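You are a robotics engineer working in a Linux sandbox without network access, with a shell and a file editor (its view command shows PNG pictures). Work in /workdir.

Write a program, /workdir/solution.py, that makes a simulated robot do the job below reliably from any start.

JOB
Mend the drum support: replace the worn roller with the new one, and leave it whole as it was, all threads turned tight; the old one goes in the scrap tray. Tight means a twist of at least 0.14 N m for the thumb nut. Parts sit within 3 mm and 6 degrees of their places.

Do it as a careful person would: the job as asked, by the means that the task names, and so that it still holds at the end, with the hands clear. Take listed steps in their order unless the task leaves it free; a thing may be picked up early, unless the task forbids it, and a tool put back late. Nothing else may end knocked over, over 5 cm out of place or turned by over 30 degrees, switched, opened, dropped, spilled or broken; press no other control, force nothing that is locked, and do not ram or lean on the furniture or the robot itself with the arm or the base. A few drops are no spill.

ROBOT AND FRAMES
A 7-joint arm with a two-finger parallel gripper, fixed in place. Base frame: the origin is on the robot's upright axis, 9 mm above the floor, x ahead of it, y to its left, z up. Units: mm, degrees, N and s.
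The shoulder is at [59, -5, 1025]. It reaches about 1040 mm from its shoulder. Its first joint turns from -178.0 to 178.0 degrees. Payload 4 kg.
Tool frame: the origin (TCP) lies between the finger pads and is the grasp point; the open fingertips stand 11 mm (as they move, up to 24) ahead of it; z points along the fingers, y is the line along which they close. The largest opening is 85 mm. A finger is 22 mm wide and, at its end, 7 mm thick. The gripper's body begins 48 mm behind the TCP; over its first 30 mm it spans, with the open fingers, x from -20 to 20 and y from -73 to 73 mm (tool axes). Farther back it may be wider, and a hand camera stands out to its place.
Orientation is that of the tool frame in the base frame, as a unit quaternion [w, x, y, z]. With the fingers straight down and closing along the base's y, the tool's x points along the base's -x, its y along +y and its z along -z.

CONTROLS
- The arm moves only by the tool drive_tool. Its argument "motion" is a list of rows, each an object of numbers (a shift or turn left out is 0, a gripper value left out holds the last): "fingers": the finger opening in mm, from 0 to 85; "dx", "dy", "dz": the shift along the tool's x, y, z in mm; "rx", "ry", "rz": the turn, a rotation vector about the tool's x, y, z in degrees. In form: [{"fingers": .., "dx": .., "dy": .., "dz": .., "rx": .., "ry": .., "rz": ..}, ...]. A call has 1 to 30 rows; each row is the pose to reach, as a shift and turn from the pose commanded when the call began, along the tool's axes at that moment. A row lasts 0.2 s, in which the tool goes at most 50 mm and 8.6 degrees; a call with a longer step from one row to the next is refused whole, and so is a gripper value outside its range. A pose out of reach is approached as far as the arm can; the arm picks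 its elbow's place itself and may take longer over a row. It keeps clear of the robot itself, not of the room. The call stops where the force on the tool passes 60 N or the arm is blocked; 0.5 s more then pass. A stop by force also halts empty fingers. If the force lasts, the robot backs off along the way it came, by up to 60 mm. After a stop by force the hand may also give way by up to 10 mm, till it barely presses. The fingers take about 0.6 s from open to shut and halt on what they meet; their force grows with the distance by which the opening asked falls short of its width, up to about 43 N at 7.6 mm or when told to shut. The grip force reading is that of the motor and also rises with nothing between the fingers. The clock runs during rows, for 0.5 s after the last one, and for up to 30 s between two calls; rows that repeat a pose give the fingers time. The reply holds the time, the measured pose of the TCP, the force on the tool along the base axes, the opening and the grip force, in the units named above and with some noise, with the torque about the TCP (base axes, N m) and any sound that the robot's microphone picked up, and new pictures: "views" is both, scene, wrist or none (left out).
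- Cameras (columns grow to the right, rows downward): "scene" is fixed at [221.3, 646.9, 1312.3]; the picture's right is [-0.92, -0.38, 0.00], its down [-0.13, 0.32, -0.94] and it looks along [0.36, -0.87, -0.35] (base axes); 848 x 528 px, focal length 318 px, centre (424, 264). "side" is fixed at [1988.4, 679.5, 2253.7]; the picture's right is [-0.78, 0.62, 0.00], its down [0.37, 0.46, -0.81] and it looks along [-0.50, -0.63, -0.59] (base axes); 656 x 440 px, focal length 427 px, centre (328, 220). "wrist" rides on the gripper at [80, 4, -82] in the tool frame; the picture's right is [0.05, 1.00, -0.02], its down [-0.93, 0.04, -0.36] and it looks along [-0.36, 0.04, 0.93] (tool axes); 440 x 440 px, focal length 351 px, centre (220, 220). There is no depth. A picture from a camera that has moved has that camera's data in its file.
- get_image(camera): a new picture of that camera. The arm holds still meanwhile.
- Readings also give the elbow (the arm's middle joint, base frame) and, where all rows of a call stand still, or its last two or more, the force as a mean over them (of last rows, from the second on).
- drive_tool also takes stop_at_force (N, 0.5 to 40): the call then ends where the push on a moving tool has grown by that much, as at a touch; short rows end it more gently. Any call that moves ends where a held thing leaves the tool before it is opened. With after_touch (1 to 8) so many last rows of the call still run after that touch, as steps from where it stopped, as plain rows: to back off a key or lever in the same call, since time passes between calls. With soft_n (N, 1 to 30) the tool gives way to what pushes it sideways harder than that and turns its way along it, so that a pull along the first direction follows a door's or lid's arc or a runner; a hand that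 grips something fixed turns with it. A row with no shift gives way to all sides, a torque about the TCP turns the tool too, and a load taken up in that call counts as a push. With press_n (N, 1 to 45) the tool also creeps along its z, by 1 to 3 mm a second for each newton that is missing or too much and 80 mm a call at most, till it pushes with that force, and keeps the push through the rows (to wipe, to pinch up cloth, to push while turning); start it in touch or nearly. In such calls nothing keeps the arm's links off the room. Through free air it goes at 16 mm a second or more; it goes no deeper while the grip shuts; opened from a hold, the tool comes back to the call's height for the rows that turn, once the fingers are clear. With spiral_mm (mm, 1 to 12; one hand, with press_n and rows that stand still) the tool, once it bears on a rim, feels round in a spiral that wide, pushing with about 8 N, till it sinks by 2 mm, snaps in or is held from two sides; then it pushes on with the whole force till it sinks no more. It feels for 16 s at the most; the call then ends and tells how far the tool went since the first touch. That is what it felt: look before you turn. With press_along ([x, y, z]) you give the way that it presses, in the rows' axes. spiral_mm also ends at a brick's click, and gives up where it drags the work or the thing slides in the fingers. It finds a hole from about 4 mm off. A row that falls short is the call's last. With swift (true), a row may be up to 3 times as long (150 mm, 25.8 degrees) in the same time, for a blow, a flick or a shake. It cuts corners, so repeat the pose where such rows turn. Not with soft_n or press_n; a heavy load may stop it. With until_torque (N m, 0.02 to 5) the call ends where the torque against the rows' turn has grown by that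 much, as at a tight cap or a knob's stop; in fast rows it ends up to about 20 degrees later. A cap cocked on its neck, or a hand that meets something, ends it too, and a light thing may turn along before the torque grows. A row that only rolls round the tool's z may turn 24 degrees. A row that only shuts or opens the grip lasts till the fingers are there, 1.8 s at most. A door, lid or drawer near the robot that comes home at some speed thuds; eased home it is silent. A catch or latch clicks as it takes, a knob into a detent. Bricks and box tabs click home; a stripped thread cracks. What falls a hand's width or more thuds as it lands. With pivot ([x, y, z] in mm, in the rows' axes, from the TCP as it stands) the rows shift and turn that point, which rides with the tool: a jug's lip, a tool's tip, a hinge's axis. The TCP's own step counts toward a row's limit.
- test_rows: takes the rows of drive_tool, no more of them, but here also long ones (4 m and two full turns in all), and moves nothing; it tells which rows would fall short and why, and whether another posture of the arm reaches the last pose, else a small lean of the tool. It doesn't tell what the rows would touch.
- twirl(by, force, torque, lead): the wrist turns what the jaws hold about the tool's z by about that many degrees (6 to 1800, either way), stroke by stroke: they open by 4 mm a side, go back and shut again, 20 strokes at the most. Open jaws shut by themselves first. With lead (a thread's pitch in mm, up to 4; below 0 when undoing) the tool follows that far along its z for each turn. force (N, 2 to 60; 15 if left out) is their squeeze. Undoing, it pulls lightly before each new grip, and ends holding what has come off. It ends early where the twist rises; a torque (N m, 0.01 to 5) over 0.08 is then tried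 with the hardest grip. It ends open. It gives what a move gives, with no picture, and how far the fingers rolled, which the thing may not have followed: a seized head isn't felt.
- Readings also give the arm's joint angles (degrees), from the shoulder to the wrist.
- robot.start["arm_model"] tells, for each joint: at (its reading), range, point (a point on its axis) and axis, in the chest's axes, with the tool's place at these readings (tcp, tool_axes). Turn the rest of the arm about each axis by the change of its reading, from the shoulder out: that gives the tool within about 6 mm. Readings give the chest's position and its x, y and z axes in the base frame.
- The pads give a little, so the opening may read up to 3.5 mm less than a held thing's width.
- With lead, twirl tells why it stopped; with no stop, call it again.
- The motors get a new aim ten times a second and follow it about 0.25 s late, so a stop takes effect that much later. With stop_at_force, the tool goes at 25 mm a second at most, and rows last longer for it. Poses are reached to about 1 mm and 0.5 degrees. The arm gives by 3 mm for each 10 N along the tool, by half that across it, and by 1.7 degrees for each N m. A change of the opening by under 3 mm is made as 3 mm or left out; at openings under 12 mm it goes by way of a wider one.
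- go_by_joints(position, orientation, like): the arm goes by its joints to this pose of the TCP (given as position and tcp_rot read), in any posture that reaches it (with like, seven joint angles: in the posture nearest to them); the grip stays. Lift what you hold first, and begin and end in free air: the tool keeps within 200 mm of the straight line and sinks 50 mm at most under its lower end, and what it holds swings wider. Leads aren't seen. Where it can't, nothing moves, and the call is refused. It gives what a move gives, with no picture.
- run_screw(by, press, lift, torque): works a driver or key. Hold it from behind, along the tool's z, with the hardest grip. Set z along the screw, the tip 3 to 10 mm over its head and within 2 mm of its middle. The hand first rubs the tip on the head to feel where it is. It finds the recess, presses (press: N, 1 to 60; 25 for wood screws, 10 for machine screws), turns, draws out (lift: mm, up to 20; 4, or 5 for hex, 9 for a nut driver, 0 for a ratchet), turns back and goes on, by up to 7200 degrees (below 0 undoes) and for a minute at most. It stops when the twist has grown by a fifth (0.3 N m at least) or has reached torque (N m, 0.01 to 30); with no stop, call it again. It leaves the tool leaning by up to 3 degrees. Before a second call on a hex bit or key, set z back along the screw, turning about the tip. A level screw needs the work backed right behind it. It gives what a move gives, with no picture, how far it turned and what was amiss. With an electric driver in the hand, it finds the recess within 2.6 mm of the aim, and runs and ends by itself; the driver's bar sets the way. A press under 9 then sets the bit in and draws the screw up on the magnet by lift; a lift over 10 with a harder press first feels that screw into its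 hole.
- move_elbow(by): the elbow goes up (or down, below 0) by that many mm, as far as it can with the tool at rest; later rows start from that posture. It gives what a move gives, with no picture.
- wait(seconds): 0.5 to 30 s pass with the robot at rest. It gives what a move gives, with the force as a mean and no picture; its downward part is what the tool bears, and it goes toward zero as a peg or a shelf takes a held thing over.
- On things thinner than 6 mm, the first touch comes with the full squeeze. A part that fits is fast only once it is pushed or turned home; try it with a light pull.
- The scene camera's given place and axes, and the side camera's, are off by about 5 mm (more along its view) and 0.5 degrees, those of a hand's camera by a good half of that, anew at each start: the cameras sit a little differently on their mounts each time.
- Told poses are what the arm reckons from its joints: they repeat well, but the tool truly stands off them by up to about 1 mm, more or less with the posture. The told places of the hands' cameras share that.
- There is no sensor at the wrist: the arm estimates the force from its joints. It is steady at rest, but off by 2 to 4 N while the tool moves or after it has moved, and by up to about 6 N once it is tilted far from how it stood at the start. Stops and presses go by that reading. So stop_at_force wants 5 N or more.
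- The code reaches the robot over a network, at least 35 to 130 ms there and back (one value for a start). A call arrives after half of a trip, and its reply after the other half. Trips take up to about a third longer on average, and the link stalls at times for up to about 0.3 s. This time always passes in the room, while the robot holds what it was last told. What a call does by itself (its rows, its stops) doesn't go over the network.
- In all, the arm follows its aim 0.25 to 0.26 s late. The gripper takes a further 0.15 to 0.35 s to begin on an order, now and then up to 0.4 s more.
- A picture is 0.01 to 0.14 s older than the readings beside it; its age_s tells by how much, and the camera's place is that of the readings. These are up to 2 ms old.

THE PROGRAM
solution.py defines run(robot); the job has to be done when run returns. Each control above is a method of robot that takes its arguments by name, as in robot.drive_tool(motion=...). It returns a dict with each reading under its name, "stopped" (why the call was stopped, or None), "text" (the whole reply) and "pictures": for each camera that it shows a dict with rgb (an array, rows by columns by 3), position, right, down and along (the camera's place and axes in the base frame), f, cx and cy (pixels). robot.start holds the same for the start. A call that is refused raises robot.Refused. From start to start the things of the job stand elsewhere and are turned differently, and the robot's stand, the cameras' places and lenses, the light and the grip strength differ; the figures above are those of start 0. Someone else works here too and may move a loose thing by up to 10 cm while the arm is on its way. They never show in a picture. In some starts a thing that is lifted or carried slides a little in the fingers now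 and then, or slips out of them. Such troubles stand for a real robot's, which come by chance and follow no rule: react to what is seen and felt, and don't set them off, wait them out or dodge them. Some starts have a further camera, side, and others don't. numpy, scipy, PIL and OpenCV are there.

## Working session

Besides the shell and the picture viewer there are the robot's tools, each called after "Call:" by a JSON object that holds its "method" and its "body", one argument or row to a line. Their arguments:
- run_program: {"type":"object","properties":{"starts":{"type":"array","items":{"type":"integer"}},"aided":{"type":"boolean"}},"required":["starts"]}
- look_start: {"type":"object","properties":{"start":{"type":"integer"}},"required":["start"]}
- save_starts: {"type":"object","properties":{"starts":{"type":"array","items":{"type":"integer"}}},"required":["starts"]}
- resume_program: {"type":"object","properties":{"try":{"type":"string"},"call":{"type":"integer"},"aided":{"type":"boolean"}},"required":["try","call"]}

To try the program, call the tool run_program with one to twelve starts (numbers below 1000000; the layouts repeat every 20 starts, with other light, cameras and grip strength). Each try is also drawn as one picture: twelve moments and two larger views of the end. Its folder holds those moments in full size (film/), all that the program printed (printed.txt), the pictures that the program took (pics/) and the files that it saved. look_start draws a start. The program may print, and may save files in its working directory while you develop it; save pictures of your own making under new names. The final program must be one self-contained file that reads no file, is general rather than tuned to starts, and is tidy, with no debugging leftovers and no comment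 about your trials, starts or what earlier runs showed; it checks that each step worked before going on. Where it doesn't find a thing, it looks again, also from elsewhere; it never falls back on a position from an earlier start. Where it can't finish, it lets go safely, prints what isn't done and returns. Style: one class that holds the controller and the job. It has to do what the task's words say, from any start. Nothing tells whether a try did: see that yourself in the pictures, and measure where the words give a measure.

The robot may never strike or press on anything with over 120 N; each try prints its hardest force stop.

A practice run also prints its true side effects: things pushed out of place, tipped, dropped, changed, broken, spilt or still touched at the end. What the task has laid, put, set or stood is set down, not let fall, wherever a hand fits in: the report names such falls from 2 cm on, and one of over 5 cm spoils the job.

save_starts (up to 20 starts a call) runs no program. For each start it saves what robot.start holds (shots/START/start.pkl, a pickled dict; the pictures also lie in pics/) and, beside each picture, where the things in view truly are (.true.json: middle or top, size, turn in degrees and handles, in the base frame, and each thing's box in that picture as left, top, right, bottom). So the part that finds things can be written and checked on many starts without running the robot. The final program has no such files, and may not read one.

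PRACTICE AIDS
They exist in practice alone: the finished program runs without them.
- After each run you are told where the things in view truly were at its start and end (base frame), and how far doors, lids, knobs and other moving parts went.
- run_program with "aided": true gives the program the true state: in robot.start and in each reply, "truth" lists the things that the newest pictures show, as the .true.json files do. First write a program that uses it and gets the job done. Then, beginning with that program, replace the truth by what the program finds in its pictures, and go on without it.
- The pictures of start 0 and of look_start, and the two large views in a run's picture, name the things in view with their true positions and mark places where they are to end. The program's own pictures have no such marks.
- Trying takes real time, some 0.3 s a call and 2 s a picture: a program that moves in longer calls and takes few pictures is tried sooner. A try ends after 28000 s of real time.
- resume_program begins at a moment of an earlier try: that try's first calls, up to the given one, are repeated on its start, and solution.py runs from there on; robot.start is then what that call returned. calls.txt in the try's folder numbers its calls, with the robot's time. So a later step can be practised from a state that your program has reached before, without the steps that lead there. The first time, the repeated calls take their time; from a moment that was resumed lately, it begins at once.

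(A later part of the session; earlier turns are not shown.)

```bash
cd /workdir && sed -n 420,800p dev/main.py
```

```text
        half = int(radius / cell)
        levels = np.round(edges[:, 2] / (5 * cell))
        layers = []
        for level in np.unique(levels):
            layer = edges[levels == level]
            plan, seen = self.plan(view, view.features, middle + layer[:, 2].mean() * self.UP, half + extent, cell)
            slope = (cv2.Sobel(plan, -1, 1, 0) + 1j * cv2.Sobel(plan, -1, 0, 1)) / 8
            grain = -seen.astype(float) * (slope ** 2).sum(2) / ((np.abs(slope) ** 2).sum(2) + 25)
            layers.append((layer, cv2.GaussianBlur(np.dstack([grain.real, grain.imag]).astype(np.float32), (0, 0), 0.6)))
        best, best_yaw = np.full((2, 2 * half + 1, 2 * half + 1), -np.inf)
        for yaw in yaws:
            turn, score = np.exp(1j * np.radians(yaw)), 0
            for layer, grain in layers:
                spots = np.round(layer[:, :2] @ [1, 1j] * turn / cell) + extent * (1 + 1j)
                wanted = (layer[:, 3:5] @ [1, 1j] * turn) ** 2
                template = np.zeros((2 * extent + 1, 2 * extent + 1, 2), np.float32)
                np.add.at(template, (spots.imag.astype(int), spots.real.astype(int)), np.c_[wanted.real, wanted.imag])
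                score = score + cv2.matchTemplate(grain, template, cv2.TM_CCORR) / len(edges)
            best_yaw[score > best] = yaw
            best = np.maximum(best, score)
        found = []
        while len(found) < count and best.max() > 0.15:
            row, column = np.unravel_index(best.argmax(), best.shape)
            found.append((middle + cell * np.array([column - half, row - half, 0]), best_yaw[row, column]))
            self.log('   candidate', things[0].kind, *found[-1], best.max())  #DBG
            cv2.circle(best, (int(column), int(row)), int(15 / cell), 0, -1)
        return found

    # ------------------------------------------------------------------ finding the bracket

    def whole_bracket(self, numbers, scale=None, nut_rises=None):
        """The untouched bracket at a place and yaw; the bar, and nuts of unknown height, only cover."""
        plate = self.thing('plate', numbers[:3], numbers[3], scale)
        rollers = [self.seated(('new roller', end), 0, plate) for end in (-1, 1)]
        nuts = [self.seated(('nut', end), rise, plate) for end, rise in zip((-1, 1), nut_rises or (0, 0))]
        covers = [self.seated(part, 0, plate) for part in (('bar', 0), ('spacer', -1), ('spacer', 1))]
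        for thing in covers + ([] if nut_rises else nuts):
            thing.edges = thing.edges[:0]
        return [plate] + rollers + nuts + covers

    def spot_bracket(self, view, middles, radius, cell, yaws):
        """Place and yaw of the untouched bracket as this one picture shows it, or None."""
        fits = [self.fit([view], self.whole_bracket, [*place, yaw], (8, 8, 15, 3), reaches=(6, 5, 4, 3, 2, 1.5))
                for middle in middles
                for place, yaw in self.candidates(view, self.whole_bracket(np.zeros(4)), middle, radius, cell, yaws, 2)]
        merits = [support[0] * min(1, 1.3 * self.in_sight(view, self.edges_of(self.whole_bracket(numbers))[:, :3]).mean())
                  for numbers, support in fits]
        self.log('  spot bracket', np.array(merits), fits[np.argmax(merits)][0] if fits else None)  #DBG
        return fits[np.argmax(merits)][0] if fits and max(merits) > 0.6 else None

    def sweep(self):
        """Looks round from high up, and yields each place and yaw at which the bracket seems to be."""
        first = self.bearing(self.place)
        others = sorted((first + turn for turn in (-70, -35, 35, 70) if abs(first + turn) < 100), key=abs)
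        for radius in (540, 620):
            for azimuth in [first] + others:
                out = self.direction(azimuth)
                self.move(radius * out + (max(self.BENCH_LEVELS) + 320) * self.UP, self.inward(out), 85)
                middles = [(radius + 30) * out + level * self.UP for level in self.BENCH_LEVELS]
                view = self.look()
                numbers = self.spot_bracket(view, middles, 260, 3.5, range(0, 180, 3))
                if numbers is not None:
                    yield view, numbers

    def reconcile(self, sightings):
        """Camera error, bracket pose and scale that agree with what each picture alone shows."""
        seen = [(view, self.project(view, self.edges_of(self.whole_bracket(numbers))[::12, :3]))
                for view, numbers in sightings]
        guess = np.r_[np.zeros(6), sightings[-1][1], self.scale]
        spread = np.array([3, 3, 3, 0.4, 0.4, 0.4, 30, 30, 30, 5, 0.03])

        def misses(numbers):
            points = self.edges_of(self.whole_bracket(numbers[6:10], numbers[10]))[::12, :3]
            return np.concatenate([(self.project(view, points, numbers[:6]) - pixels).ravel() / 3
                                   for view, pixels in seen] + [(numbers - guess) / spread])

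        return least_squares(misses, guess, x_scale=spread).x

    def measure_bracket(self, view, numbers):
        """Looks at the bracket from three sides to fix its pose, its scale and the camera's error."""
        numbers[3] = yaw = self.nearest(numbers[3], self.bearing(numbers) - 90, 180)
        sightings = [(view, numbers)]
        self.bracket = self.thing('plate', numbers[:3], yaw)
        stations = [(180, 220, 0), (180, 140, -15), (90, 220, 0), (90, 135, 0), (0, 135, -15), (0, 220, 0)]
        mirrored = self.heading < self.bearing(self.place)
        for turn, height, ahead in stations:
            view = self.look_at(self.bracket.place, height, yaw + (180 - turn if mirrored else turn), ahead)
            middles = [self.bracket.place + rise * self.UP for rise in (-9, 0, 9)]
            numbers = self.spot_bracket(view, middles, 30, 2.5, yaw + np.arange(-4, 5, 2))
            if numbers is None:
                return None
            sightings.append((view, numbers))
            joint = self.reconcile(sightings)
            self.bracket = self.thing('plate', joint[6:9], joint[9])
        views = [view for view, _ in sightings[1:]]
        self.log(' reconciled', joint)  #DBG
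        joint, support = self.fit(views, lambda n: self.whole_bracket(n[6:10], n[10], list(n[11:])), [*joint, 1, 1],
                                  (3, 3, 3, 0.4, 0.4, 0.4, 3, 3, 1, 1, 0.01, 2, 2),
                                  reaches=(6, 5, 4, 3, 2, 1.5, 1.5), bias=lambda n: n[:6])
        self.log(' calibrated', joint, support)  #DBG
        if support.min() < 0.55:
            return None
        self.bias, self.scale = joint[:6], joint[10]
        self.bracket = self.thing('plate', joint[6:9], joint[9])
        return views, joint[11:]

    def find_bracket(self):
        """Finds the bracket and tells its worn end by the tyre's colour. Returns the views taken."""
        measured = next(filter(None, (self.measure_bracket(*sighting) for sighting in self.sweep())), None)
        if not measured:
            raise RuntimeError('the drum support was not found')
        views, rises = measured
        tyre = [(x, y, 20) for x in (-8, -4, 0, 4, 8) for y in (-23, 23)]
        tints = [np.median([self.tint_at(view, self.seated(('new roller', end)), tyre) for view in views])
                 for end in (-1, 1)]
        steel = [(x, y, 4.7) for x in range(-30, 31, 10) for y in (-34, 34)]
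        self.steel_tint = np.median([self.tint_at(view, self.bracket, steel) for view in views])
        self.log(' tints', np.array(tints), self.steel_tint)  #DBG
        if tints[0] > tints[1]:
            self.bracket, rises = self.thing('plate', self.bracket.place, self.bracket.yaw + 180), rises[::-1]
        self.mounted = {('new roller', -1): 0, ('worn roller', 1): 0, ('spacer', -1): 0, ('spacer', 1): 0,
                        ('bar', 0): 0, ('nut', -1): rises[0], ('nut', 1): rises[1]}
        return views

    def touch_bracket(self):
        """Feels the top of the bar's rib, to tie the camera's heights to those of the fingertips."""
        bar = self.seated(('bar', 0))
        self.travel(bar.place, self.nearest(bar.yaw, self.heading, 180), fingers=0)
        view = self.track_bracket()
        bar = self.seated(('bar', 0))
        expected = bar.place[2] + self.PARTS['bar'].height * self.scale + self.fingertips(0)
        self.move(np.r_[bar.place[:2], expected + 14])
        if not self.feel_to(expected - 14, step=1):
            raise RuntimeError('the bar was not felt where it was seen')
        error = (self.place[2] - expected) * self.UP
        self.log(' touch error', error[2], self.reply['wrist_force'])  #DBG
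        self.bracket.place += error
        self.bias[:3] += view.axes.T @ error
        self.rise()

    def fit_bracket(self, view, place, yaw):
        """Fits the bracket in its present state, with the heights of its nuts; keeps the fit if it is good."""
        nuts = [part for part in self.mounted if part[0] == 'nut']
        centred = [part for part in (('new roller', -1), ('worn roller', 1)) if part in self.mounted]

        def model(numbers):
            plate = self.thing('plate', numbers[:3], numbers[3])
            rises = {**self.mounted, **dict(zip(nuts, numbers[4:]))}
            things = {part: self.seated(part, rise, plate) for part, rise in rises.items()}
            for part in set(things) - set(nuts + centred):
                things[part].edges = things[part].edges[:0]
            return [plate, *things.values()]

        guess = [*place, yaw] + [self.mounted[nut] for nut in nuts]
        numbers, support = self.fit([view], model, guess, [2, 2, 0.01, 1] + [1.5] * len(nuts), view.held)
        self.log('  bracket', numbers - guess, numbers[4:], support)  #DBG
        if support[0] < 0.55:
            return False
        self.bracket = self.thing('plate', numbers[:3], numbers[3])
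        self.mounted.update(zip(nuts, numbers[4:]))
        return True

    def track_bracket(self):
        """Updates the bracket's pose from here, or finds it anew from above. Returns the view from here."""
        view = self.look()
        if self.fit_bracket(view, self.bracket.place, self.bracket.yaw):
            return view
        place, yaw = self.bracket.place, self.bracket.yaw
        for turn in (180, 120, 240):
            wide = self.look_at(place, self.OVERVIEW, self.bearing(place) + turn, 50)
            origin = self.thing('plate', np.zeros(3))
            model = [origin] + [self.seated(part, rise, origin) for part, rise in self.mounted.items()]
            if any(self.fit_bracket(wide, *found)
                   for found in self.candidates(wide, model, place, 140, 2.5, yaw + np.arange(-46, 47, 2))):
                return None
        raise RuntimeError('the drum support was lost from sight')

    def stand_over(self, part, heading, level, fingers=None):
        """Brings the tool, or what it holds, over a part's seat, checked by a picture from there."""
        for _ in range(4):
            seat = self.seated(part)
            if part[0] == 'bar':
                heading = self.nearest(seat.yaw, heading, 180)
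            if np.linalg.norm((seat.place - self.place)[:2]) > 6:
                self.travel(seat.place, heading, fingers=fingers)
                heading = self.heading
            self.move(np.r_[self.place[:2], level], heading, fingers)
            view = self.track_bracket()
            if view and np.linalg.norm(self.seated(part).place - seat.place) < 4:
                return view
        raise RuntimeError('the drum support does not stay in place')

    # ------------------------------------------------------------------ finding the other things

    def map_board(self, views, half=130, cell=4):
        """Maps how far each spot round the bracket is from anything that is not bare board."""
        middle, wood = self.bracket.place.copy(), np.zeros((2 * half + 1,) * 2, bool)
        steps = np.arange(-half, half + 1) * float(cell)
        points = middle + np.dstack([*np.meshgrid(steps, steps), np.zeros(wood.shape)])
        beside = np.abs(self.gap(points, [self.bracket]) - 25) < 15
        for view in views:
            rgb, seen = self.plan(view, view.rgb, middle, half, cell)
            if (beside & seen).sum() > 50:
                usual = np.median(rgb[beside & seen], axis=0)
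                yellow = (rgb[..., 1] - rgb[..., 2]) / (rgb.sum(2) + 1) > 0.5 * (usual[1] - usual[2]) / usual.sum()
                wood |= seen & yellow & (self.tint(rgb) > 0.65 * self.tint(usual)) & (rgb.sum(2) > 0.6 * usual.sum())
        _, labels = cv2.connectedComponents(cv2.morphologyEx(wood.astype(np.uint8), cv2.MORPH_OPEN, np.ones((5, 5))))
        bare = np.isin(labels, labels[beside & (labels > 0)]).astype(np.uint8)
        self.board = Record(points=points, cell=cell, room=cell * cv2.distanceTransform(bare, cv2.DIST_L2, 5))
        self.log_image('board', np.minimum(self.board.room * 3 + bare * 60, 255))  #DBG

    def room_at(self, points):
        cells = np.round((points - self.board.points[0, 0]) / self.board.cell).astype(int)
        cells = np.clip(cells, 0, len(self.board.room) - 1)
        return self.board.room[cells[..., 1], cells[..., 0]]

    def lookouts(self):
        """Places along the board from over which all of it is seen."""
        return [self.bracket.place + self.bracket.axes @ [x, y, 0]
                for x, y in ((200, 0), (-200, 0), (0, 0), (380, 0), (-380, 0), (200, 90), (200, -90), (-200, 90), (-200, -90))]

    def spot_tray(self, view, half=150, cell=2):
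        """The square, red tray as this picture shows it and whether all of it is in sight, or None."""
        middle = np.r_[view.tool[0][:2], self.bracket.place[2] + 26]
        rgb, seen = self.plan(view, view.rgb, middle, half, cell)
        red, green, blue = cv2.split(rgb)
        mask = seen & (red - green > 0.3 * red + 8) & (red - green > 2.5 * np.abs(green - blue))
        mask = cv2.morphologyEx(mask.astype(np.uint8), cv2.MORPH_CLOSE, np.ones((3, 3)))
        outlines = cv2.findContours(mask, cv2.RETR_EXTERNAL, cv2.CHAIN_APPROX_NONE)[0]
        for outline in sorted(outlines, key=cv2.contourArea, reverse=True):
            (column, row), sides, angle = cv2.minAreaRect(outline)
            place = np.r_[middle[:2] + cell * (np.array([column, row]) - half), self.bracket.place[2]]
            by_board = self.room_at(place + self.ring(85, 0, 16)[:, :3]).max() > 0
            if by_board and cell * min(sides) > 20 and 50 < cell * max(sides) < 145:
                whole = cell * min(sides) > 90 and min(sides) > 0.92 * max(sides)
                self.log('  tray', place, cell * np.array(sides), angle, whole)  #DBG
                return self.thing('tray', place, angle), whole
        return None

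    def find_tray(self):
        for place in ([self.tray.place] if self.tray else []) + self.lookouts():
            for ahead in (45, 45, 65):
                view = self.look_at(place, self.OVERVIEW, self.bearing(place), ahead)
                found = self.spot_tray(view)
                if not found:
                    break
                self.tray, whole = found
                if whole and np.linalg.norm(self.tray.place - place) < 40:
                    return view
                place = self.tray.place
        raise RuntimeError('the scrap tray was not found')

    def spot_part(self, view, part, middle, radius):
        """The loose, upright part within `radius` of `middle` as this picture shows it, or None."""
        kind = part[0]
        others = [thing for thing in self.known_things(but=part) if thing.kind not in ('plate', 'tray')]
        cell, yaws = (2.0, range(0, 180, 2)) if kind == 'bar' else (1.2, [0])
        best, best_merit = None, 0
        for place, yaw in self.candidates(view, [self.thing(kind, np.zeros(3))], middle, radius, cell, yaws, 6):
            if self.gap(place, others) < 4:
                continue
            thing, support = self.refine([view], self.thing(kind, place, yaw), (3, 3, 3, 3), reaches=(4, 2.5, 1.5, 1.5))
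            in_sight = self.in_sight(view, self.edges_of([thing])[:, :3], view.held).mean()
            merit = support - np.linalg.norm(place - middle) / 2000
            self.log('  spot', kind, thing.place, thing.yaw, support, in_sight)  #DBG
            if support > 0.6 and in_sight > 0.6 and merit > best_merit and self.has_its_colour(view, thing):
                best, best_merit = thing, merit
        return best

    def find_part(self, part):
        """Looks for a loose part from high up: where it was last, then all along the board."""
        last = self.loose.pop(part, None)
        for place in ([last.place] if last else []) + self.lookouts():
            place = np.r_[place[:2], self.bracket.place[2]]
            thing = self.spot_part(self.look_at(place, self.OVERVIEW), part, place, 220)
            if thing:
                self.loose[part] = self.thing(part[0], thing.place, self.nearest(thing.yaw, last.yaw if last else 0, 180))
                return
        raise RuntimeError(f'the {part[0]} was not found')

    def survey(self, views):
        """Maps the free board and notes where the tray and the new roller are."""
        wide = [(place, self.look_at(place, self.OVERVIEW, ahead=0)) for place in self.lookouts()[1::-1]]
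        self.map_board(views + [view for _, view in wide])
        roller = ('new roller', 1)
        for place, view in wide:
            self.tray = self.tray or (self.spot_tray(view) or [None])[0]
            thing = self.spot_part(view, roller, place, 220)
            if thing:
                self.loose[roller] = thing
        if not self.tray:
            self.find_tray()
        if roller not in self.loose:
            self.find_part(roller)

    # ------------------------------------------------------------------ room for the hand

    def open_width(self, kind):
        return self.PARTS[kind].width * self.scale + 13

    def hand_room(self, kind, places, heading, things):
        """Clearance of the open hand, down at the board round a part, from the things and the leaflet."""
        ahead, aside = self.direction(heading), self.direction(heading + 90)
        half, board = self.open_width(kind) / 2, self.bracket.place[2]
        camera = places + 80 * ahead
        gaps = [self.gap(camera, things, board + 65) - 35]
        for offset, radius, height in ((half + 3, 12, 0), (half + 18, 16, 24), (45 + half / 4, 18, 48)):
            gaps += [self.gap(places + side * offset * aside, things, board + height) - radius for side in (-1, 1)]
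        outward = self.direction(self.nearest(self.bracket.yaw + 90, self.bearing(self.bracket.place), 180))
        past_the_board = (ahead @ outward > 0.4) & (self.room_at(camera) == 0)
        return np.where(past_the_board, -50, np.min(gaps, axis=0))

    def awkwardness(self, place, heading):
        """Cost, in mm of clearance, of the roll to a heading and of a wrist wound past its easy range."""
        winding = self.nearest(heading - np.degrees(np.arctan2(place[..., 1], place[..., 0])), 0)
        return np.abs(winding - self.heading + self.bearing(self.place)) / 100 + 8 * (np.abs(winding) > self.SWING)

    def roomiest_heading(self, thing, step, things):
        """The heading, in steps from the thing's yaw, that leaves the hand most room round it."""
        return max(thing.yaw + np.arange(0, 360, step), key=lambda heading: min(
            self.hand_room(thing.kind, thing.place, heading, things), 20) - self.awkwardness(thing.place, heading))

    def free_spot(self, part):
        """The best place on the bare board for a part, and the heading to set it down with."""
        kind, things = part[0], self.known_things(but=part)
        if kind != 'bar' and ('bar', 0) in self.mounted:
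            things.append(self.thing('bar', *self.free_spot(('bar', 0))))
        places = self.board.points[::2, ::2][self.board.room[::2, ::2] > 12]
        places = places[np.abs(np.hypot(*places[:, :2].T) - 585) < self.UPRIGHT_REACH - 585]
        if kind == 'bar':
            headings, spine, radius = self.bracket.yaw + np.arange(0, 360, 10), np.linspace(-76, 76, 9), 14
        else:
            headings, spine, radius = self.bracket.yaw + np.arange(0, 360, 30), [0], self.PARTS[kind].width / 2
        neighbours = [thing for other, thing in self.loose.items() if other != part]
        way = np.linalg.norm(places - self.seated(part).place, axis=1)
        choices = []
        for heading in headings:
            body = places[:, None] + np.outer(spine, self.direction(heading))
            room = np.min([self.room_at(body) + 5, self.gap(body, things) - 5, self.gap(body, neighbours) - 20], axis=(0, 2))
            room = np.minimum(room - radius, self.hand_room(kind, places, heading, things) + 5)
            merit = np.minimum(room, 25) - way / 40 - self.awkwardness(places, heading)
            choices += [(merit[k], room[k], places[k], heading) for k in np.argsort(merit)[-1:]]
        _, room, place, heading = max(choices, key=lambda choice: choice[0], default=(0, 0, None, None))
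        self.log('  free spot', part, place, heading, room)  #DBG
        if room <= 0:
            raise RuntimeError(f'there is no room on the board for the {kind}')
        return place, heading

    # ------------------------------------------------------------------ handling parts

    def let_go(self):
        """Opens the fingers round the held part, and returns it as it then stands."""
        thing, self.held = self.carried(), None
        self.set_fingers(self.open_width(thing.kind))
        return self.thing(thing.kind, thing.place, thing.yaw)

    def still_held(self):
        """Tells whether the part is still in the fingers; if not, notes where to look for it."""
        if self.held and not self.grips(self.held.part[0]):
            part = self.held.part
            self.log(' LOST', part, self.reply['gripper_width'])  #DBG
            self.loose[part] = self.let_go()
            self.loose[part].place[2] = self.bracket.place[2]
        return self.held is not None

    def grasp(self, part, thing):
        """Lowers the open fingers round a part from straight above and shuts them; tells whether they hold it."""
        kind = part[0]
        level = thing.place[2] + self.grip_height(kind)
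        lean = self.attitude(thing.place, self.heading)[:, 2]
        place = thing.place - lean * (self.grip_height(kind) - self.PARTS[kind].height / 2)
        self.move(np.r_[place[:2], self.place[2]], self.nearest(thing.yaw, self.heading, 180) if kind == 'bar' else None)
        if self.feel_to(level, step=5) and self.feel_to(level) and self.place[2] > level + 2:
            self.log(' blocked', self.place[2] - level)  #DBG
            return False
        self.centre_on(place, thing.yaw if kind == 'bar' else None)
        self.set_fingers(0)
        self.log(' grasp', part, self.reply['gripper_width'] - self.PARTS[kind].width * self.scale)  #DBG
        if not self.grips(kind):
            self.set_fingers(self.open_width(kind))
            return False
```

```bash
cd /workdir && sed -n 800,1200p dev/main.py; cat dev/wrap.py; cat dev/build.sh
```

```text
            return False
        self.note_held(part, thing)
        return True

    def pick_up(self, part):
        """Finds a loose part, grips it and measures how it sits in the fingers."""
        kind, board = part[0], self.bracket.place[2]
        for _ in range(6):
            last = self.loose[part]
            heading = self.roomiest_heading(last, 180 if kind == 'bar' else 15, self.known_things(but=part))
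            above = self.look_at(last.place, self.TRAVEL + (40 if kind == 'bar' else 0), heading, 40)
            thing = self.spot_part(above, part, np.r_[last.place[:2], board], 60)
            if not thing:
                self.find_part(part)
                continue
            self.loose[part] = thing = self.thing(kind, thing.place, self.nearest(thing.yaw, last.yaw, 180))
            if np.linalg.norm((thing.place - last.place)[:2]) > 15:
                continue
            self.travel(thing.place, heading, fingers=self.open_width(kind))
            self.move(np.r_[thing.place[:2], board + 68])
            views = [above, self.look()]
            thing, support = self.refine(views, thing, (3, 3, 5, 3), reaches=(8, 6, 4, 2.5, 1.5, 1.5))
            self.log(' pick', part, thing.place, thing.place[2] - board, thing.yaw, support)  #DBG
            if abs(thing.place[2] - board) < 2.7:
                thing, support = self.refine(views, self.thing(kind, np.r_[thing.place[:2], board], thing.yaw))
            if support > 0.5 and self.grasp(part, thing):
                self.log('  in hand before', self.held.place)  #DBG
                thing, support = self.refine([self.look()], thing, (1, 1, 0.01, 2), reaches=(3, 2, 1.5, 1.5))
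                self.note_held(part, thing)
                self.log('  in hand', self.held.place, self.bearing(self.held.axes[:, 0]), support)  #DBG
                del self.loose[part]
                self.rise()
                if self.still_held():
                    return
        raise RuntimeError(f'the {kind} could not be picked up')

    def set_down(self, place, heading):
        """Lowers the held part at a place till it bears, and lets go; not so if it bears too high."""
        self.travel(place, heading)
        if not self.still_held():
            return False
        part = self.held.part
        self.centre_on(place, tolerance=2)
        level = self.place[2] + place[2] - self.carried().place[2]
        self.move(np.r_[self.place[:2], level + 40])
        if not self.feel_to(level + 8, step=5) or self.place[2] > level + 14:
            self.feel_to(level - 14, step=1.2, force=5)
        self.log(' set down', part, self.place[2] - level, self.reply['wrist_force'])  #DBG
        if not self.still_held() or self.place[2] > level + 14:
            return False
        self.loose[part] = self.let_go()
        self.rise()
        return True

    def park(self):
        """Sets the held part down on a free spot of the board."""
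        for _ in range(4):
            place, heading = self.free_spot(self.held.part)
            if self.held.part[0] == 'bar':
                heading += self.heading - self.carried().yaw
            if self.set_down(place, heading) or not self.held:
                return
            self.board.room[np.linalg.norm(self.board.points - place, axis=2) < 60] = 0
        raise RuntimeError(f'the {self.held.part[0]} could not be set down')

    def clear_level(self, kind):
        """Level of the TCP at which a gripped part is just clear of the studs."""
        return self.bracket.place[2] + self.STUD_TOP * self.scale + self.grip_height(kind) + 8

    def height_on_stud(self, view, part):
        """How far over its seat the picture shows a part on its stud; infinite if it is not there."""
        seat = self.seated(part)
        others = [self.seated(other, rise) for other, rise in self.mounted.items() if other != part]
        fits = [self.refine([view], self.seated(part, rise), (0.6, 0.6, 2, 0.5), [self.bracket, *others],
                            reaches=(3, 2, 1.5, 1.5)) for rise in np.arange(0, 13, 1.5)]
        thing, support = max(fits, key=lambda fit: fit[1])
        self.log('  on stud', part, thing.place - seat.place, support)  #DBG
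        return thing.place[2] - seat.place[2] if support > 0.6 and self.has_its_colour(view, thing) else np.inf

    def along_bracket(self):
        return self.nearest(self.bracket.yaw, self.bearing(self.bracket.place))

    def is_on_stud(self, part):
        """Looks whether a part that is not in the fingers rests on its stud, and notes where it is."""
        view = self.stand_over(part, self.along_bracket(), self.clear_level(part[0]), 85)
        rise = self.height_on_stud(view, part)
        if rise < self.thread.get(part, 0) + 2.5:
            self.loose.pop(part, None)
            self.mounted[part] = rise if part[0] == 'nut' else 0
        else:
            self.mounted.pop(part, None)
            self.loose.setdefault(part, self.seated(part))
        return part in self.mounted

    def draw_off(self, part):
        """Lifts the gripped part off its stud; tells whether it is off."""
        start, level = self.place[2], self.clear_level(part[0])
        if all(self.feel_to(level, step=4, force=7) for _ in range(2)) and self.grips(part[0]):
            self.log(' binds', part, self.place[2] - start, self.reply['wrist_force'])  #DBG
            self.feel_to(start)
            self.let_go()
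            return False
        del self.mounted[part]
        self.rise()
        return self.still_held() or not self.is_on_stud(part)

    def take_off(self, part):
        """Takes the bar, the spacer or the roller off the bracket."""
        kind = part[0]
        for _ in range(5):
            self.stand_over(part, self.along_bracket(), self.clear_level(kind), self.open_width(kind))
            if self.grasp(part, self.seated(part)) and self.draw_off(part):
                return
        raise RuntimeError(f'the {kind} could not be taken off')

    def sits_as_gripped(self, view):
        thing = self.carried()
        fitted, support = self.refine([view], thing, (1, 1, 0.01, 2), reaches=(3, 2, 1.5, 1.5))
        self.log('  in hand now', (fitted.place - thing.place) @ self.axes, fitted.yaw - thing.yaw, support)  #DBG
        return support > 0.55 and np.linalg.norm(fitted.place - thing.place) < 0.7

    def lower_onto_stud(self, part):
        """Lowers the held part till it rests on its seat or thread, feeling round where it is stopped early."""
        seat, rest = self.seated(part), self.thread.get(part, 0)
        offsets = [np.zeros(3)] * 2 + [*self.ring(0.9, 0, 6)[:, :3], *self.ring(1.8, 0, 8)[:, :3]]
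        for attempt, offset in enumerate(offsets):
            self.centre_on(seat.place + offset, seat.yaw if part[0] == 'bar' else None)
            level = self.place[2] + seat.place[2] + rest - self.carried().place[2]
            if self.place[2] < level + 22 or not self.feel_to(level + 4, step=2.5):
                self.feel_to(level - 6, step=1.2)
            rise = self.carried().place[2] - seat.place[2]
            self.log(' lower', part, offset[:2], 'rise', rise, rest, (self.carried().place - seat.place)[:2], self.reply['wrist_force'])  #DBG
            if not self.grips(part[0]):
                return False
            if rise > rest + 2 and attempt % 3 == 0 and not self.sits_as_gripped(view := self.look()):
                rise = self.height_on_stud(view, part)
                if rise > rest + 2:
                    return False
            if rise < rest + 2:
                self.mounted[part] = rise if part[0] == 'nut' else 0
                return True
            self.move(self.place + 3 * self.UP)
        return False

    def bring_to_stud(self, part):
        """Fetches a loose part and slides it on to its stud; one that shifts in the fingers is gripped anew."""
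        kind = part[0]
        for _ in range(8):
            self.pick_up(part)
            heading = self.bearing(self.seated(part).place) + self.SWING if kind == 'nut' else self.along_bracket()
            if kind == 'bar':
                heading += self.heading - self.carried().yaw
            view = self.stand_over(part, heading, self.clear_level(kind))
            if self.grips(kind) and self.sits_as_gripped(view) and self.lower_onto_stud(part):
                return
            self.rise()
            if self.still_held():
                self.park()
            elif self.is_on_stud(part):
                return
        raise RuntimeError(f'the {kind} could not be put on')

    def put_on(self, part):
        for _ in range(3):
            self.bring_to_stud(part)
            if self.held:
                self.let_go()
            if self.is_on_stud(part):
                return
        raise RuntimeError(f'the {part[0]} does not sit in its place')

    # ------------------------------------------------------------------ thumb nuts

    def straddle_nut(self, nut, winding):
        """Puts the open fingers round a nut on its stud, and measures how high it stands."""
        heading = self.bearing(self.seated(nut).place) + winding
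        for _ in range(4):
            place = self.seated(nut, self.mounted[nut]).place + self.grip_height('nut') * self.UP
            near = np.linalg.norm(self.place - place) < 6
            self.stand_over(nut, heading, place[2] if near else self.clear_level('nut'), self.open_width('nut'))
            place = self.seated(nut, self.mounted[nut]).place + self.grip_height('nut') * self.UP
            self.centre_on(place, tolerance=0.55)
            if self.place[2] < place[2] + 3:
                return
            self.feel_to(place[2], step=5)
        raise RuntimeError('the fingers could not get round a thumb nut')

    def turn_nut(self, nut, angle, press=0.0, firm=False):
        """Turns a nut (clockwise above zero) along its thread; the light grip slips before the bracket turns."""
        if not self.held:
            self.set_fingers(0 if firm else self.PARTS['nut'].width * self.scale - 5)
            if not self.grips('nut'):
                raise RuntimeError('a thumb nut was not felt where it was seen')
            self.note_held(nut, self.seated(nut, self.mounted[nut]))
        rise = max(self.mounted[nut] - angle / 360 * self.PITCH * self.scale, 0)
        self.roll(angle, press, max(self.mounted[nut], 0) - rise, **({} if firm else {'until_torque': 0.38}))
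        self.log(' turned', nut, angle, 'from rise', self.mounted[nut], self.reply['wrist_force'], self.reply['wrist_torque'][2], self.reply['grasp_force'])  #DBG
        self.mounted[nut] = rise

    def comes_free(self, idle_force):
        """Tries the gripped nut with a light pull."""
        start = self.place
        for lift in (3, 6):
            self.move(start + lift * self.UP)
            self.log(' pull', self.reply['wrist_force'][2] - idle_force)  #DBG
            if self.reply['wrist_force'][2] < idle_force - 3.2:
                self.move(start - self.UP)
                return False
        return True

    def unscrew(self, nut):
        """Undoes a nut stroke by stroke and lifts it off."""
        before, idle_forces = np.inf, []
        for _ in range(22):
            self.straddle_nut(nut, -self.SWING)
            angle, rise = 2 * self.SWING, self.mounted[nut]
            if rise < min(before + 0.4, 2):
                self.turn_nut(nut, -30, press=1, firm=True)
                self.let_go()
                angle -= 30
            near_the_end = rise > 3.5 and bool(idle_forces)
            self.turn_nut(nut, -angle, press=-1 if near_the_end else 0)
            self.thread[nut], before = self.mounted[nut], rise
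            if near_the_end and self.comes_free(np.median(idle_forces)) and self.draw_off(nut):
                return
            if self.held:
                self.let_go()
                idle_forces.append(self.reply['wrist_force'][2])
        raise RuntimeError('a thumb nut could not be undone')

    def bears_twist(self, nut):
        """Tries the nut with short, firm turns; the twist is the drop of the torque as the fingers open."""
        self.straddle_nut(nut, self.SWING)
        twists = []
        while len(twists) < 3 or (len(twists) < 10 and max(twists[-3:]) > 0.08):
            self.turn_nut(nut, 11, firm=True)
            torque = self.reply['wrist_torque'][2]
            self.let_go()
            twists.append(torque - self.reply['wrist_torque'][2])
            self.log(' twist', twists[-1])  #DBG
            if sum(twist > self.TIGHT for twist in twists) >= 2 or twists[-1] > 1.6 * self.TIGHT:
                return True
        return False

    def screw_on(self, nut):
        """Starts a nut on its stud, runs it down and checks that it is both home and tight."""
        self.bring_to_stud(nut)
        for _ in range(22):
            if not self.held:
                self.straddle_nut(nut, self.SWING)
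            left = self.mounted[nut] / (self.PITCH * self.scale) * 360 + 80
            self.turn_nut(nut, np.clip(left, 100, 2 * self.SWING), press=0.8)
            self.let_go()
            if left < 2 * self.SWING and self.bears_twist(nut) and self.mounted[nut] < 1.5:
                self.rise()
                return
        raise RuntimeError('a thumb nut could not be tightened')

    # ------------------------------------------------------------------ the job

    def remove(self, part):
        """Takes a part off the bracket and parks it on the board."""
        if part[0] == 'nut':
            self.unscrew(part)
        else:
            self.take_off(part)
        if self.still_held():
            self.park()

    def lies_in_tray(self, part):
        thing = self.spot_part(self.find_tray(), part, self.tray.place + 4 * self.UP, 60)
        if thing:
            self.loose[part] = thing
        return bool(thing) and (np.abs((thing.place - self.tray.place) @ self.tray.axes)[:2] < 28).all()

    def scrap(self, part):
        """Takes the worn roller off and sets it down in the tray."""
        self.take_off(part)
        for _ in range(4):
            if not self.still_held():
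                self.pick_up(part)
            self.find_tray()
            others = [thing for thing in self.known_things() if thing is not self.tray]
            heading = self.roomiest_heading(self.thing(part[0], self.tray.place, self.tray.yaw), 90, others)
            self.set_down(self.tray.place + 4 * self.UP, heading)
            if not self.held and self.lies_in_tray(part):
                return
        raise RuntimeError('the worn roller could not be set down in the tray')

    def prepare(self):
        views = self.find_bracket()
        self.touch_bracket()
        self.survey(views)

    def withdraw(self):
        """Sets down whatever is still held and takes the hand clear of the work."""
        try:
            if self.held and self.held.part in self.mounted:
                self.let_go()
            if self.still_held():
                self.park()
            if self.bracket:
                self.rise(self.TRAVEL + 80)
        except (RuntimeError, self.robot.Refused) as trouble:
            print(f'The hand could not be taken clear: {trouble}.')

    def run(self):
        steps = [
            ('find the work', self.prepare),
            ('undo the first nut', self.remove, ('nut', -1)),
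            ('undo the second nut', self.remove, ('nut', 1)),
            ('take off the bar', self.remove, ('bar', 0)),
            ('take off the spacer', self.remove, ('spacer', 1)),
            ('scrap the worn roller', self.scrap, ('worn roller', 1)),
            ('fit the new roller', self.put_on, ('new roller', 1)),
            ('refit the spacer', self.put_on, ('spacer', 1)),
            ('refit the bar', self.put_on, ('bar', 0)),
            ('tighten the first nut', self.screw_on, ('nut', 1)),
            ('tighten the second nut', self.screw_on, ('nut', -1)),
        ]
        try:
            while steps:
                _, action, *arguments = steps[0]
                self.log('STEP', steps[0][0])  #DBG
                action(*arguments)
                steps.pop(0)
            print('The roller is replaced, both nuts are tight and the worn roller is in the tray.')
        except (RuntimeError, self.robot.Refused) as trouble:
            print(f"Stopped: {trouble}. Not done: {', '.join(step[0] for step in steps)}.")
        self.withdraw()


def run(robot):
    DrumSupportRepair(robot).run()


# ---- development wrapper
import pickle, traceback, os
np.set_printoptions(precision=2, suppress=True, linewidth=200)
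class Spy:
    def __init__(s, robot):
        s.r = robot; s.Refused = robot.Refused; s.start = robot.start; s.calls = [('start', {}, s.slim(robot.start))]; s.f = open('log.txt', 'w'); s.truth = None; s.clock = 0
    def slim(s, r):
        r = dict(r)
        r['pictures'] = {k: {**p, 'rgb': cv2.imencode('.png', np.asarray(p['rgb']))[1]} for k, p in (r.get('pictures') or {}).items() if k == 'wrist'}
        return r
    def __getattr__(s, name):
        def call(**kw):
            r = getattr(s.r, name)(**kw); s.calls.append((name, kw, s.slim(r))); s.clock = r.get('clock', s.clock)
            odd = [l for l in r['text'].split('\n') if any(w in l for w in ('sound', 'heard', 'thud', 'out of reach'))]
            if (r.get('stopped') and 'stop_at_force' not in kw) or odd or (r.get('stopped') and 'left' in r['stopped']): print(len(s.calls) - 1, '!!', r.get('stopped'), odd, file=s.f)
            return r
        return call
def fmt(a):
    if isinstance(a, (float, np.floating)): return '%.2f' % a
    return str(a)
def _log(self, *a):
    print(len(self.robot.calls) - 1, 't%.0f' % self.robot.clock, *map(fmt, a), file=self.robot.f); self.robot.f.flush()
DrumSupportRepair.log = _log
DrumSupportRepair.log_fit = lambda *a: None
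DrumSupportRepair.log_image = lambda self, n, im: cv2.imwrite('dbg_' + n + '.png', np.asarray(im, np.uint8))
def run(robot):
    spy = Spy(robot)
    try:
        DrumSupportRepair(spy).run()
    except Exception:
        print(traceback.format_exc()[-900:])
    finally:
        pickle.dump(spy.calls, open('log.pkl', 'wb')); spy.f.close()
#!/bin/sh
cd /workdir
if [ "$1" = final ]; then grep -v '#DBG' dev/main.py > solution.py; else cat dev/main.py dev/wrap.py > solution.py; fi
python -m py_compile solution.py && wc -l solution.py
```

```bash
cd /workdir && for r in runs/011_start*; do echo "== $r"; grep -e '!!' -e LOST -e binds -e blocked $r/log.txt | cut -c1-230 | awk 'NR<=7'; done
```

```text
== runs/011_start21
410 !! stopped in row 11: the torque grew by the amount asked; the commanded pose is now the measured one []
490 !! stopped in row 12: the torque grew by the amount asked; the commanded pose is now the measured one []
== runs/011_start22
22 !! None ['out of reach, approached as far as the arm can: row 6 (row 6: joint 4, 6 at its end (1 is at the shoulder); short by 25.0 mm and 5.0 degrees)']
23 !! None ['out of reach, approached as far as the arm can: row 1']
24 !! None ['out of reach, approached as far as the arm can: row 1 (row 1: joint 4, 6 at its end (1 is at the shoulder); short by 23.0 mm and 6.0 degrees)']
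25 !! None ['out of reach, approached as far as the arm can: row 1']
26 !! None ['out of reach, approached as far as the arm can: row 1 (row 1: joint 4, 6 at its end (1 is at the shoulder); short by 21.0 mm and 6.0 degrees)']
27 !! None ['out of reach, approached as far as the arm can: row 1']
28 !! None ['out of reach, approached as far as the arm can: row 1 (row 1: joint 4, 6 at its end (1 is at the shoulder); short by 19.0 mm and 5.0 degrees)']
== runs/011_start24
205 !! None ['out of reach, approached as far as the arm can: row 10 (row 10: joint 4 at its end (1 is at the shoulder); short by 14.0 mm and 3.0 degrees)']
206 !! None ['out of reach, approached as far as the arm can: row 1']
207 !! None ['out of reach, approached as far as the arm can: row 1 (row 1: joint 4 at its end (1 is at the shoulder); short by 13.0 mm and 4.0 degrees)']
208 !! None ['out of reach, approached as far as the arm can: row 1']
209 !! None ['out of reach, approached as far as the arm can: row 1 (row 1: joint 4 at its end (1 is at the shoulder); short by 11.0 mm and 4.0 degrees)']
210 !! None ['out of reach, approached as far as the arm can: row 1']
211 !! None ['out of reach, approached as far as the arm can: row 1 (row 1: joint 4 at its end (1 is at the shoulder); short by 9.0 mm and 3.0 degrees)']
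== runs/011_start26
220 !! stopped in row 3: the held thing left the tool; the commanded pose is now the measured one []
221 t365  LOST ('new roller', 1) 0.00
== runs/011_start27
209 !! None ['out of reach, approached as far as the arm can: row 9 (row 9: joint 4 at its end (1 is at the shoulder); short by 17.0 mm and 3.0 degrees)']
210 !! None ['out of reach, approached as far as the arm can: row 1']
211 !! None ['out of reach, approached as far as the arm can: row 1 (row 1: joint 4 at its end (1 is at the shoulder); short by 18.0 mm and 5.0 degrees)']
212 !! None ['out of reach, approached as far as the arm can: row 1']
213 !! None ['out of reach, approached as far as the arm can: row 1 (row 1: joint 4 at its end (1 is at the shoulder); short by 17.0 mm and 5.0 degrees)']
214 !! None ['out of reach, approached as far as the arm can: row 1']
215 !! None ['out of reach, approached as far as the arm can: row 1 (row 1: joint 4 at its end (1 is at the shoulder); short by 17.0 mm and 5.0 degrees)']
== runs/011_start28
404 !! stopped in row 4: the torque grew by the amount asked; the commanded pose is now the measured one []
== runs/011_start29
436 !! stopped in row 11: the torque grew by the amount asked; the commanded pose is now the measured one []
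445 !! stopped in row 3: the torque grew by the amount asked; the commanded pose is now the measured one []
== runs/011_start30
== runs/011_start31
446 !! stopped in row 6: the torque grew by the amount asked; the commanded pose is now the measured one []
== runs/011_start32
28 !! None ['out of reach, approached as far as the arm can: row 7 (row 7: joint 4 at its end (1 is at the shoulder); short by 33.0 mm and 7.0 degrees)']
29 !! None ['out of reach, approached as far as the arm can: row 1']
30 !! None ['out of reach, approached as far as the arm can: row 1 (row 1: joint 4 at its end (1 is at the shoulder); short by 13.0 mm and 3.0 degrees)']
31 !! None ['out of reach, approached as far as the arm can: row 1']
32 !! None ['out of reach, approached as far as the arm can: row 1 (row 1: joint 4 at its end (1 is at the shoulder); short by 27.0 mm and 7.0 degrees)']
33 !! None ['out of reach, approached as far as the arm can: row 1']
34 !! None ['out of reach, approached as far as the arm can: row 1 (row 1: joint 4 at its end (1 is at the shoulder); short by 24.0 mm and 6.0 degrees)']
== runs/011_start33
== runs/011_start34
405 !! stopped in row 11: the torque grew by the amount asked; the commanded pose is now the measured one []
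501 !! stopped in row 8: the torque grew by the amount asked; the commanded pose is now the measured one []
514 !! stopped in row 3: the torque grew by the amount asked; the commanded pose is now the measured one []
520 !! stopped in row 3: the torque grew by the amount asked; the commanded pose is now the measured one []
```

```bash
cd /workdir && grep -v -e candidate -e ' spot ' runs/011_start34/log.txt | tail -45 | cut -c1-200; cat dev/nuts.py dev/twist.py dev/calls.py
```

```text
439 t682  turned ('nut', -1) 300.00 from rise 8.20 [-1.4, -2.0, 2.2] 0.04 39.90
443 t689   bracket [0.07 0.89 0.   0.11 0.   0.63] [0.   7.86] [0.97]
448 t698  turned ('nut', -1) 300.00 from rise 7.86 [-1.6, -1.6, 3.3] 0.04 19.20
452 t705   bracket [0.51 0.67 0.   0.23 0.   0.1 ] [0.   6.99] [0.92]
454 t711  turned ('nut', -1) 300.00 from rise 6.99 [-0.6, -1.3, 2.8] -0.08 19.70
458 t718   bracket [-0.37 -0.07  0.   -0.03  0.    0.05] [0.   6.07] [0.92]
463 t726  turned ('nut', -1) 300.00 from rise 6.07 [-1.4, -3.1, 3.2] -0.04 19.50
467 t734   bracket [0.18 0.26 0.   0.14 0.   0.08] [0.   5.17] [0.92]
472 t742  turned ('nut', -1) 300.00 from rise 5.17 [-1.2, -2.7, 1.2] 0.07 19.50
476 t750   bracket [ 0.07  0.66 -0.    0.09  0.   -0.18] [0.   4.02] [0.92]
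479 t756  turned ('nut', -1) 300.00 from rise 4.02 [-1.7, -4.4, 4.0] 0.11 19.20
483 t764   bracket [-0.29  0.73  0.    0.04  0.    0.08] [0.   3.12] [0.93]
485 t770  turned ('nut', -1) 300.00 from rise 3.12 [-1.0, -2.2, 3.6] 0.08 19.80
489 t778   bracket [ 0.07 -0.09  0.   -0.    0.    0.05] [0.  2.2] [0.94]
494 t786  turned ('nut', -1) 300.00 from rise 2.20 [-2.0, -3.1, 2.7] -0.02 19.20
498 t793   bracket [-0.09  0.71  0.    0.2   0.   -0.03] [0.  1.2] [0.93]
501 !! stopped in row 8: the torque grew by the amount asked; the commanded pose is now the measured one []
501 t800  turned ('nut', -1) 300.00 from rise 1.20 [0.0, -2.1, 1.2] -0.11 20.50
505 t805   bracket [-0.1   0.2   0.   -0.06  0.    0.56] [0.   0.78] [0.92]
508 t813  turned ('nut', -1) 300.00 from rise 0.78 [-1.3, -2.0, 3.1] -0.01 20.00
512 t821   bracket [ 0.14 -0.07  0.   -0.01  0.    0.87] [0.   0.87] [0.93]
514 !! stopped in row 3: the torque grew by the amount asked; the commanded pose is now the measured one []
514 t824  turned ('nut', -1) 300.00 from rise 0.87 [-0.1, -0.8, -0.1] -0.07 20.50
518 t828   bracket [-0.12  0.22  0.    0.06  0.    0.94] [0.   0.94] [0.93]
520 !! stopped in row 3: the torque grew by the amount asked; the commanded pose is now the measured one []
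520 t831  turned ('nut', -1) 300.00 from rise 0.94 [0.8, -0.4, 0.0] 0.12 19.90
524 t834   bracket [-0.04  0.    0.    0.03  0.    0.92] [0.   0.92] [0.91]
529 t846  turned ('nut', -1) 300.00 from rise 0.92 [1.8, 1.1, 2.4] 0.17 19.20
533 t853   bracket [ 0.06  0.21  0.   -0.29  0.    0.92] [0.   0.92] [0.9]
535 t862  turned ('nut', -1) 300.00 from rise 0.92 [-0.4, -1.1, 1.6] 0.21 19.40
539 t870   bracket [-0.13  0.2   0.    0.12  0.    0.82] [0.   0.82] [0.93]
544 t880  turned ('nut', -1) 300.00 from rise 0.82 [0.5, 0.2, -0.4] -0.01 20.10
548 t887   bracket [ 0.23 -0.61  0.   -0.21  0.   -0.02] [ 0.   -0.02] [0.19]
552 t897   bracket [ 0.91  0.35 -0.   -0.24 -0.09  0.19] [-0.09  0.19] [0.38]
552 t897   bracket [-0.51 -0.54 -0.   -0.93 -0.13  0.29] [-0.13  0.29] [0.49]
552 t897   bracket [ 1.41  0.13  0.   -0.35  0.14  0.  ] [0.14 0.  ] [0.3]
552 t897   bracket [ 0.    0.09 -0.   -0.68  0.42 -0.21] [ 0.42 -0.21] [0.34]
555 t904   bracket [-0.34  0.33 -0.   -0.86 -0.14  0.78] [-0.14  0.78] [0.52]
555 t904   bracket [-0.04  0.84 -0.   -1.16  0.21  0.53] [0.21 0.53] [0.39]
555 t904   bracket [ 1.22  0.59 -0.    0.55 -0.11 -0.19] [-0.11 -0.19] [0.29]
555 t904   bracket [ 0.39 -0.35 -0.   -0.23 -0.21 -0.22] [-0.21 -0.22] [0.36]
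558 t911   bracket [-1.1   0.24 -0.   -0.07 -0.09 -0.1 ] [-0.09 -0.1 ] [0.41]
558 t911   bracket [-0.02 -0.54 -0.   -0.74  0.01 -0.01] [ 0.01 -0.01] [0.5]
558 t911   bracket [-1.08  0.44 -0.    0.58 -0.21 -0.15] [-0.21 -0.15] [0.37]
558 t911   bracket [-0.91  0.06 -0.    0.3  -0.11 -0.07] [-0.11 -0.07] [0.4]
import sys,pickle,numpy as np
run=sys.argv[1]; l=pickle.load(open(f'/workdir/runs/{run}/log.pkl','rb')); pos=None; out=''
for i,(n,kw,r) in enumerate(l):
    if 'position' in r: pos=np.array(r['position'])
    if n=='drive_tool' and abs(kw['motion'][-1]['rz'])>50 and r['grasp_force']>5 and kw['motion'][-1]['dz']!=0 or n=='drive_tool' and abs(kw['motion'][-1]['rz'])>250 and r['grasp_force']>5:
        out+=' <%d: %d Fz%.1f L%.1f>'%(i,kw['motion'][-1]['rz'],r['wrist_force'][2],np.hypot(*r['wrist_force'][:2]))
    elif r['pictures'] and r.get('truth') and out.endswith('>'):
        N=[t for t in r['truth'] if t['name']=='thumb nut' and np.hypot(*(t['centre'][:2]-pos[:2]))<5]; B=[t for t in r['truth'] if t['name']=='roller bracket']
        out+=' z%d,%d y%d t%d'%(*(np.array(N[0]['foot_top_z'])-B[0]['foot_top_z'][0]),(N[0]['yaw']-B[0]['yaw']+180)%360-180,N[0]['tilt']) if N and B and r is not None and np.hypot(*(pos[:2]-N[0]['centre'][:2]))<5 and pos[2]-N[0]['centre'][2]<28 else '\n'
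print(out)
import sys,pickle,numpy as np
for run in sys.argv[1:]:
  l=pickle.load(open(f'/workdir/runs/{run}/log.pkl','rb')); out=run
  for line in open(f'/workdir/runs/{run}/log.txt'):
    w=line.split()
    if 'STEP tighten' in line: out+='\n  '
    if len(w)>2 and (w[2]=='twist' or w[2]=='turned' and 20<float(w[5])<319):
        i=int(w[0]); pos=np.array(l[i][2]['position'])
        k=next((k for k in range(i,len(l)) if l[k][2]['pictures']),None); y=''
        if k and l[k][2].get('truth'):
            T=l[k][2]['truth']; N=[t for t in T if t['name']=='thumb nut' and np.hypot(*(t['centre'][:2]-pos[:2]))<5]; B=[t for t in T if t['name']=='roller bracket']
            if N and B: y='y%d b%d'%((N[0]['yaw']-B[0]['yaw']+180)%360-180,B[0]['yaw'])
        out+=(' [%s (%.2f) %s]'%(w[3],l[i-1][2]['wrist_torque'][2],y) if w[2]=='twist' else ' <%s %s>'%(w[5],y))
  print(out)
import sys,pickle,numpy as np
from scipy.spatial.transform import Rotation as Rot
l=pickle.load(open(f'/workdir/runs/{sys.argv[1]}/log.pkl','rb'))
for i in range(int(sys.argv[2]),min(int(sys.argv[3])+1,len(l))):
    n,kw,r=l[i]
    if n!='drive_tool': print(i,n); continue
    q=r['tcp_rot']; R=Rot.from_quat([*q[1:],q[0]]).as_matrix()
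    m=kw['motion']; print(i,len(m),' '.join(f'{k}{v:.1f}' for k,v in m[-1].items() if abs(v)>.05 and k!='fingers'),'f%.0f'%m[0]['fingers'] if 'fingers' in m[0] else '','G' if 'stop_at_force' in kw else '','->',*r['position'],'y%.1f'%np.degrees(np.arctan2(R[1,0],R[0,0])),'ln',*np.round(np.degrees(R[:2,2]),1),'F',*r['wrist_force'],'T',r['wrist_torque'][2],'w',r['gripper_width'],(r['stopped'] or '')[:int(sys.argv[4]) if len(sys.argv)>4 else 12])
```

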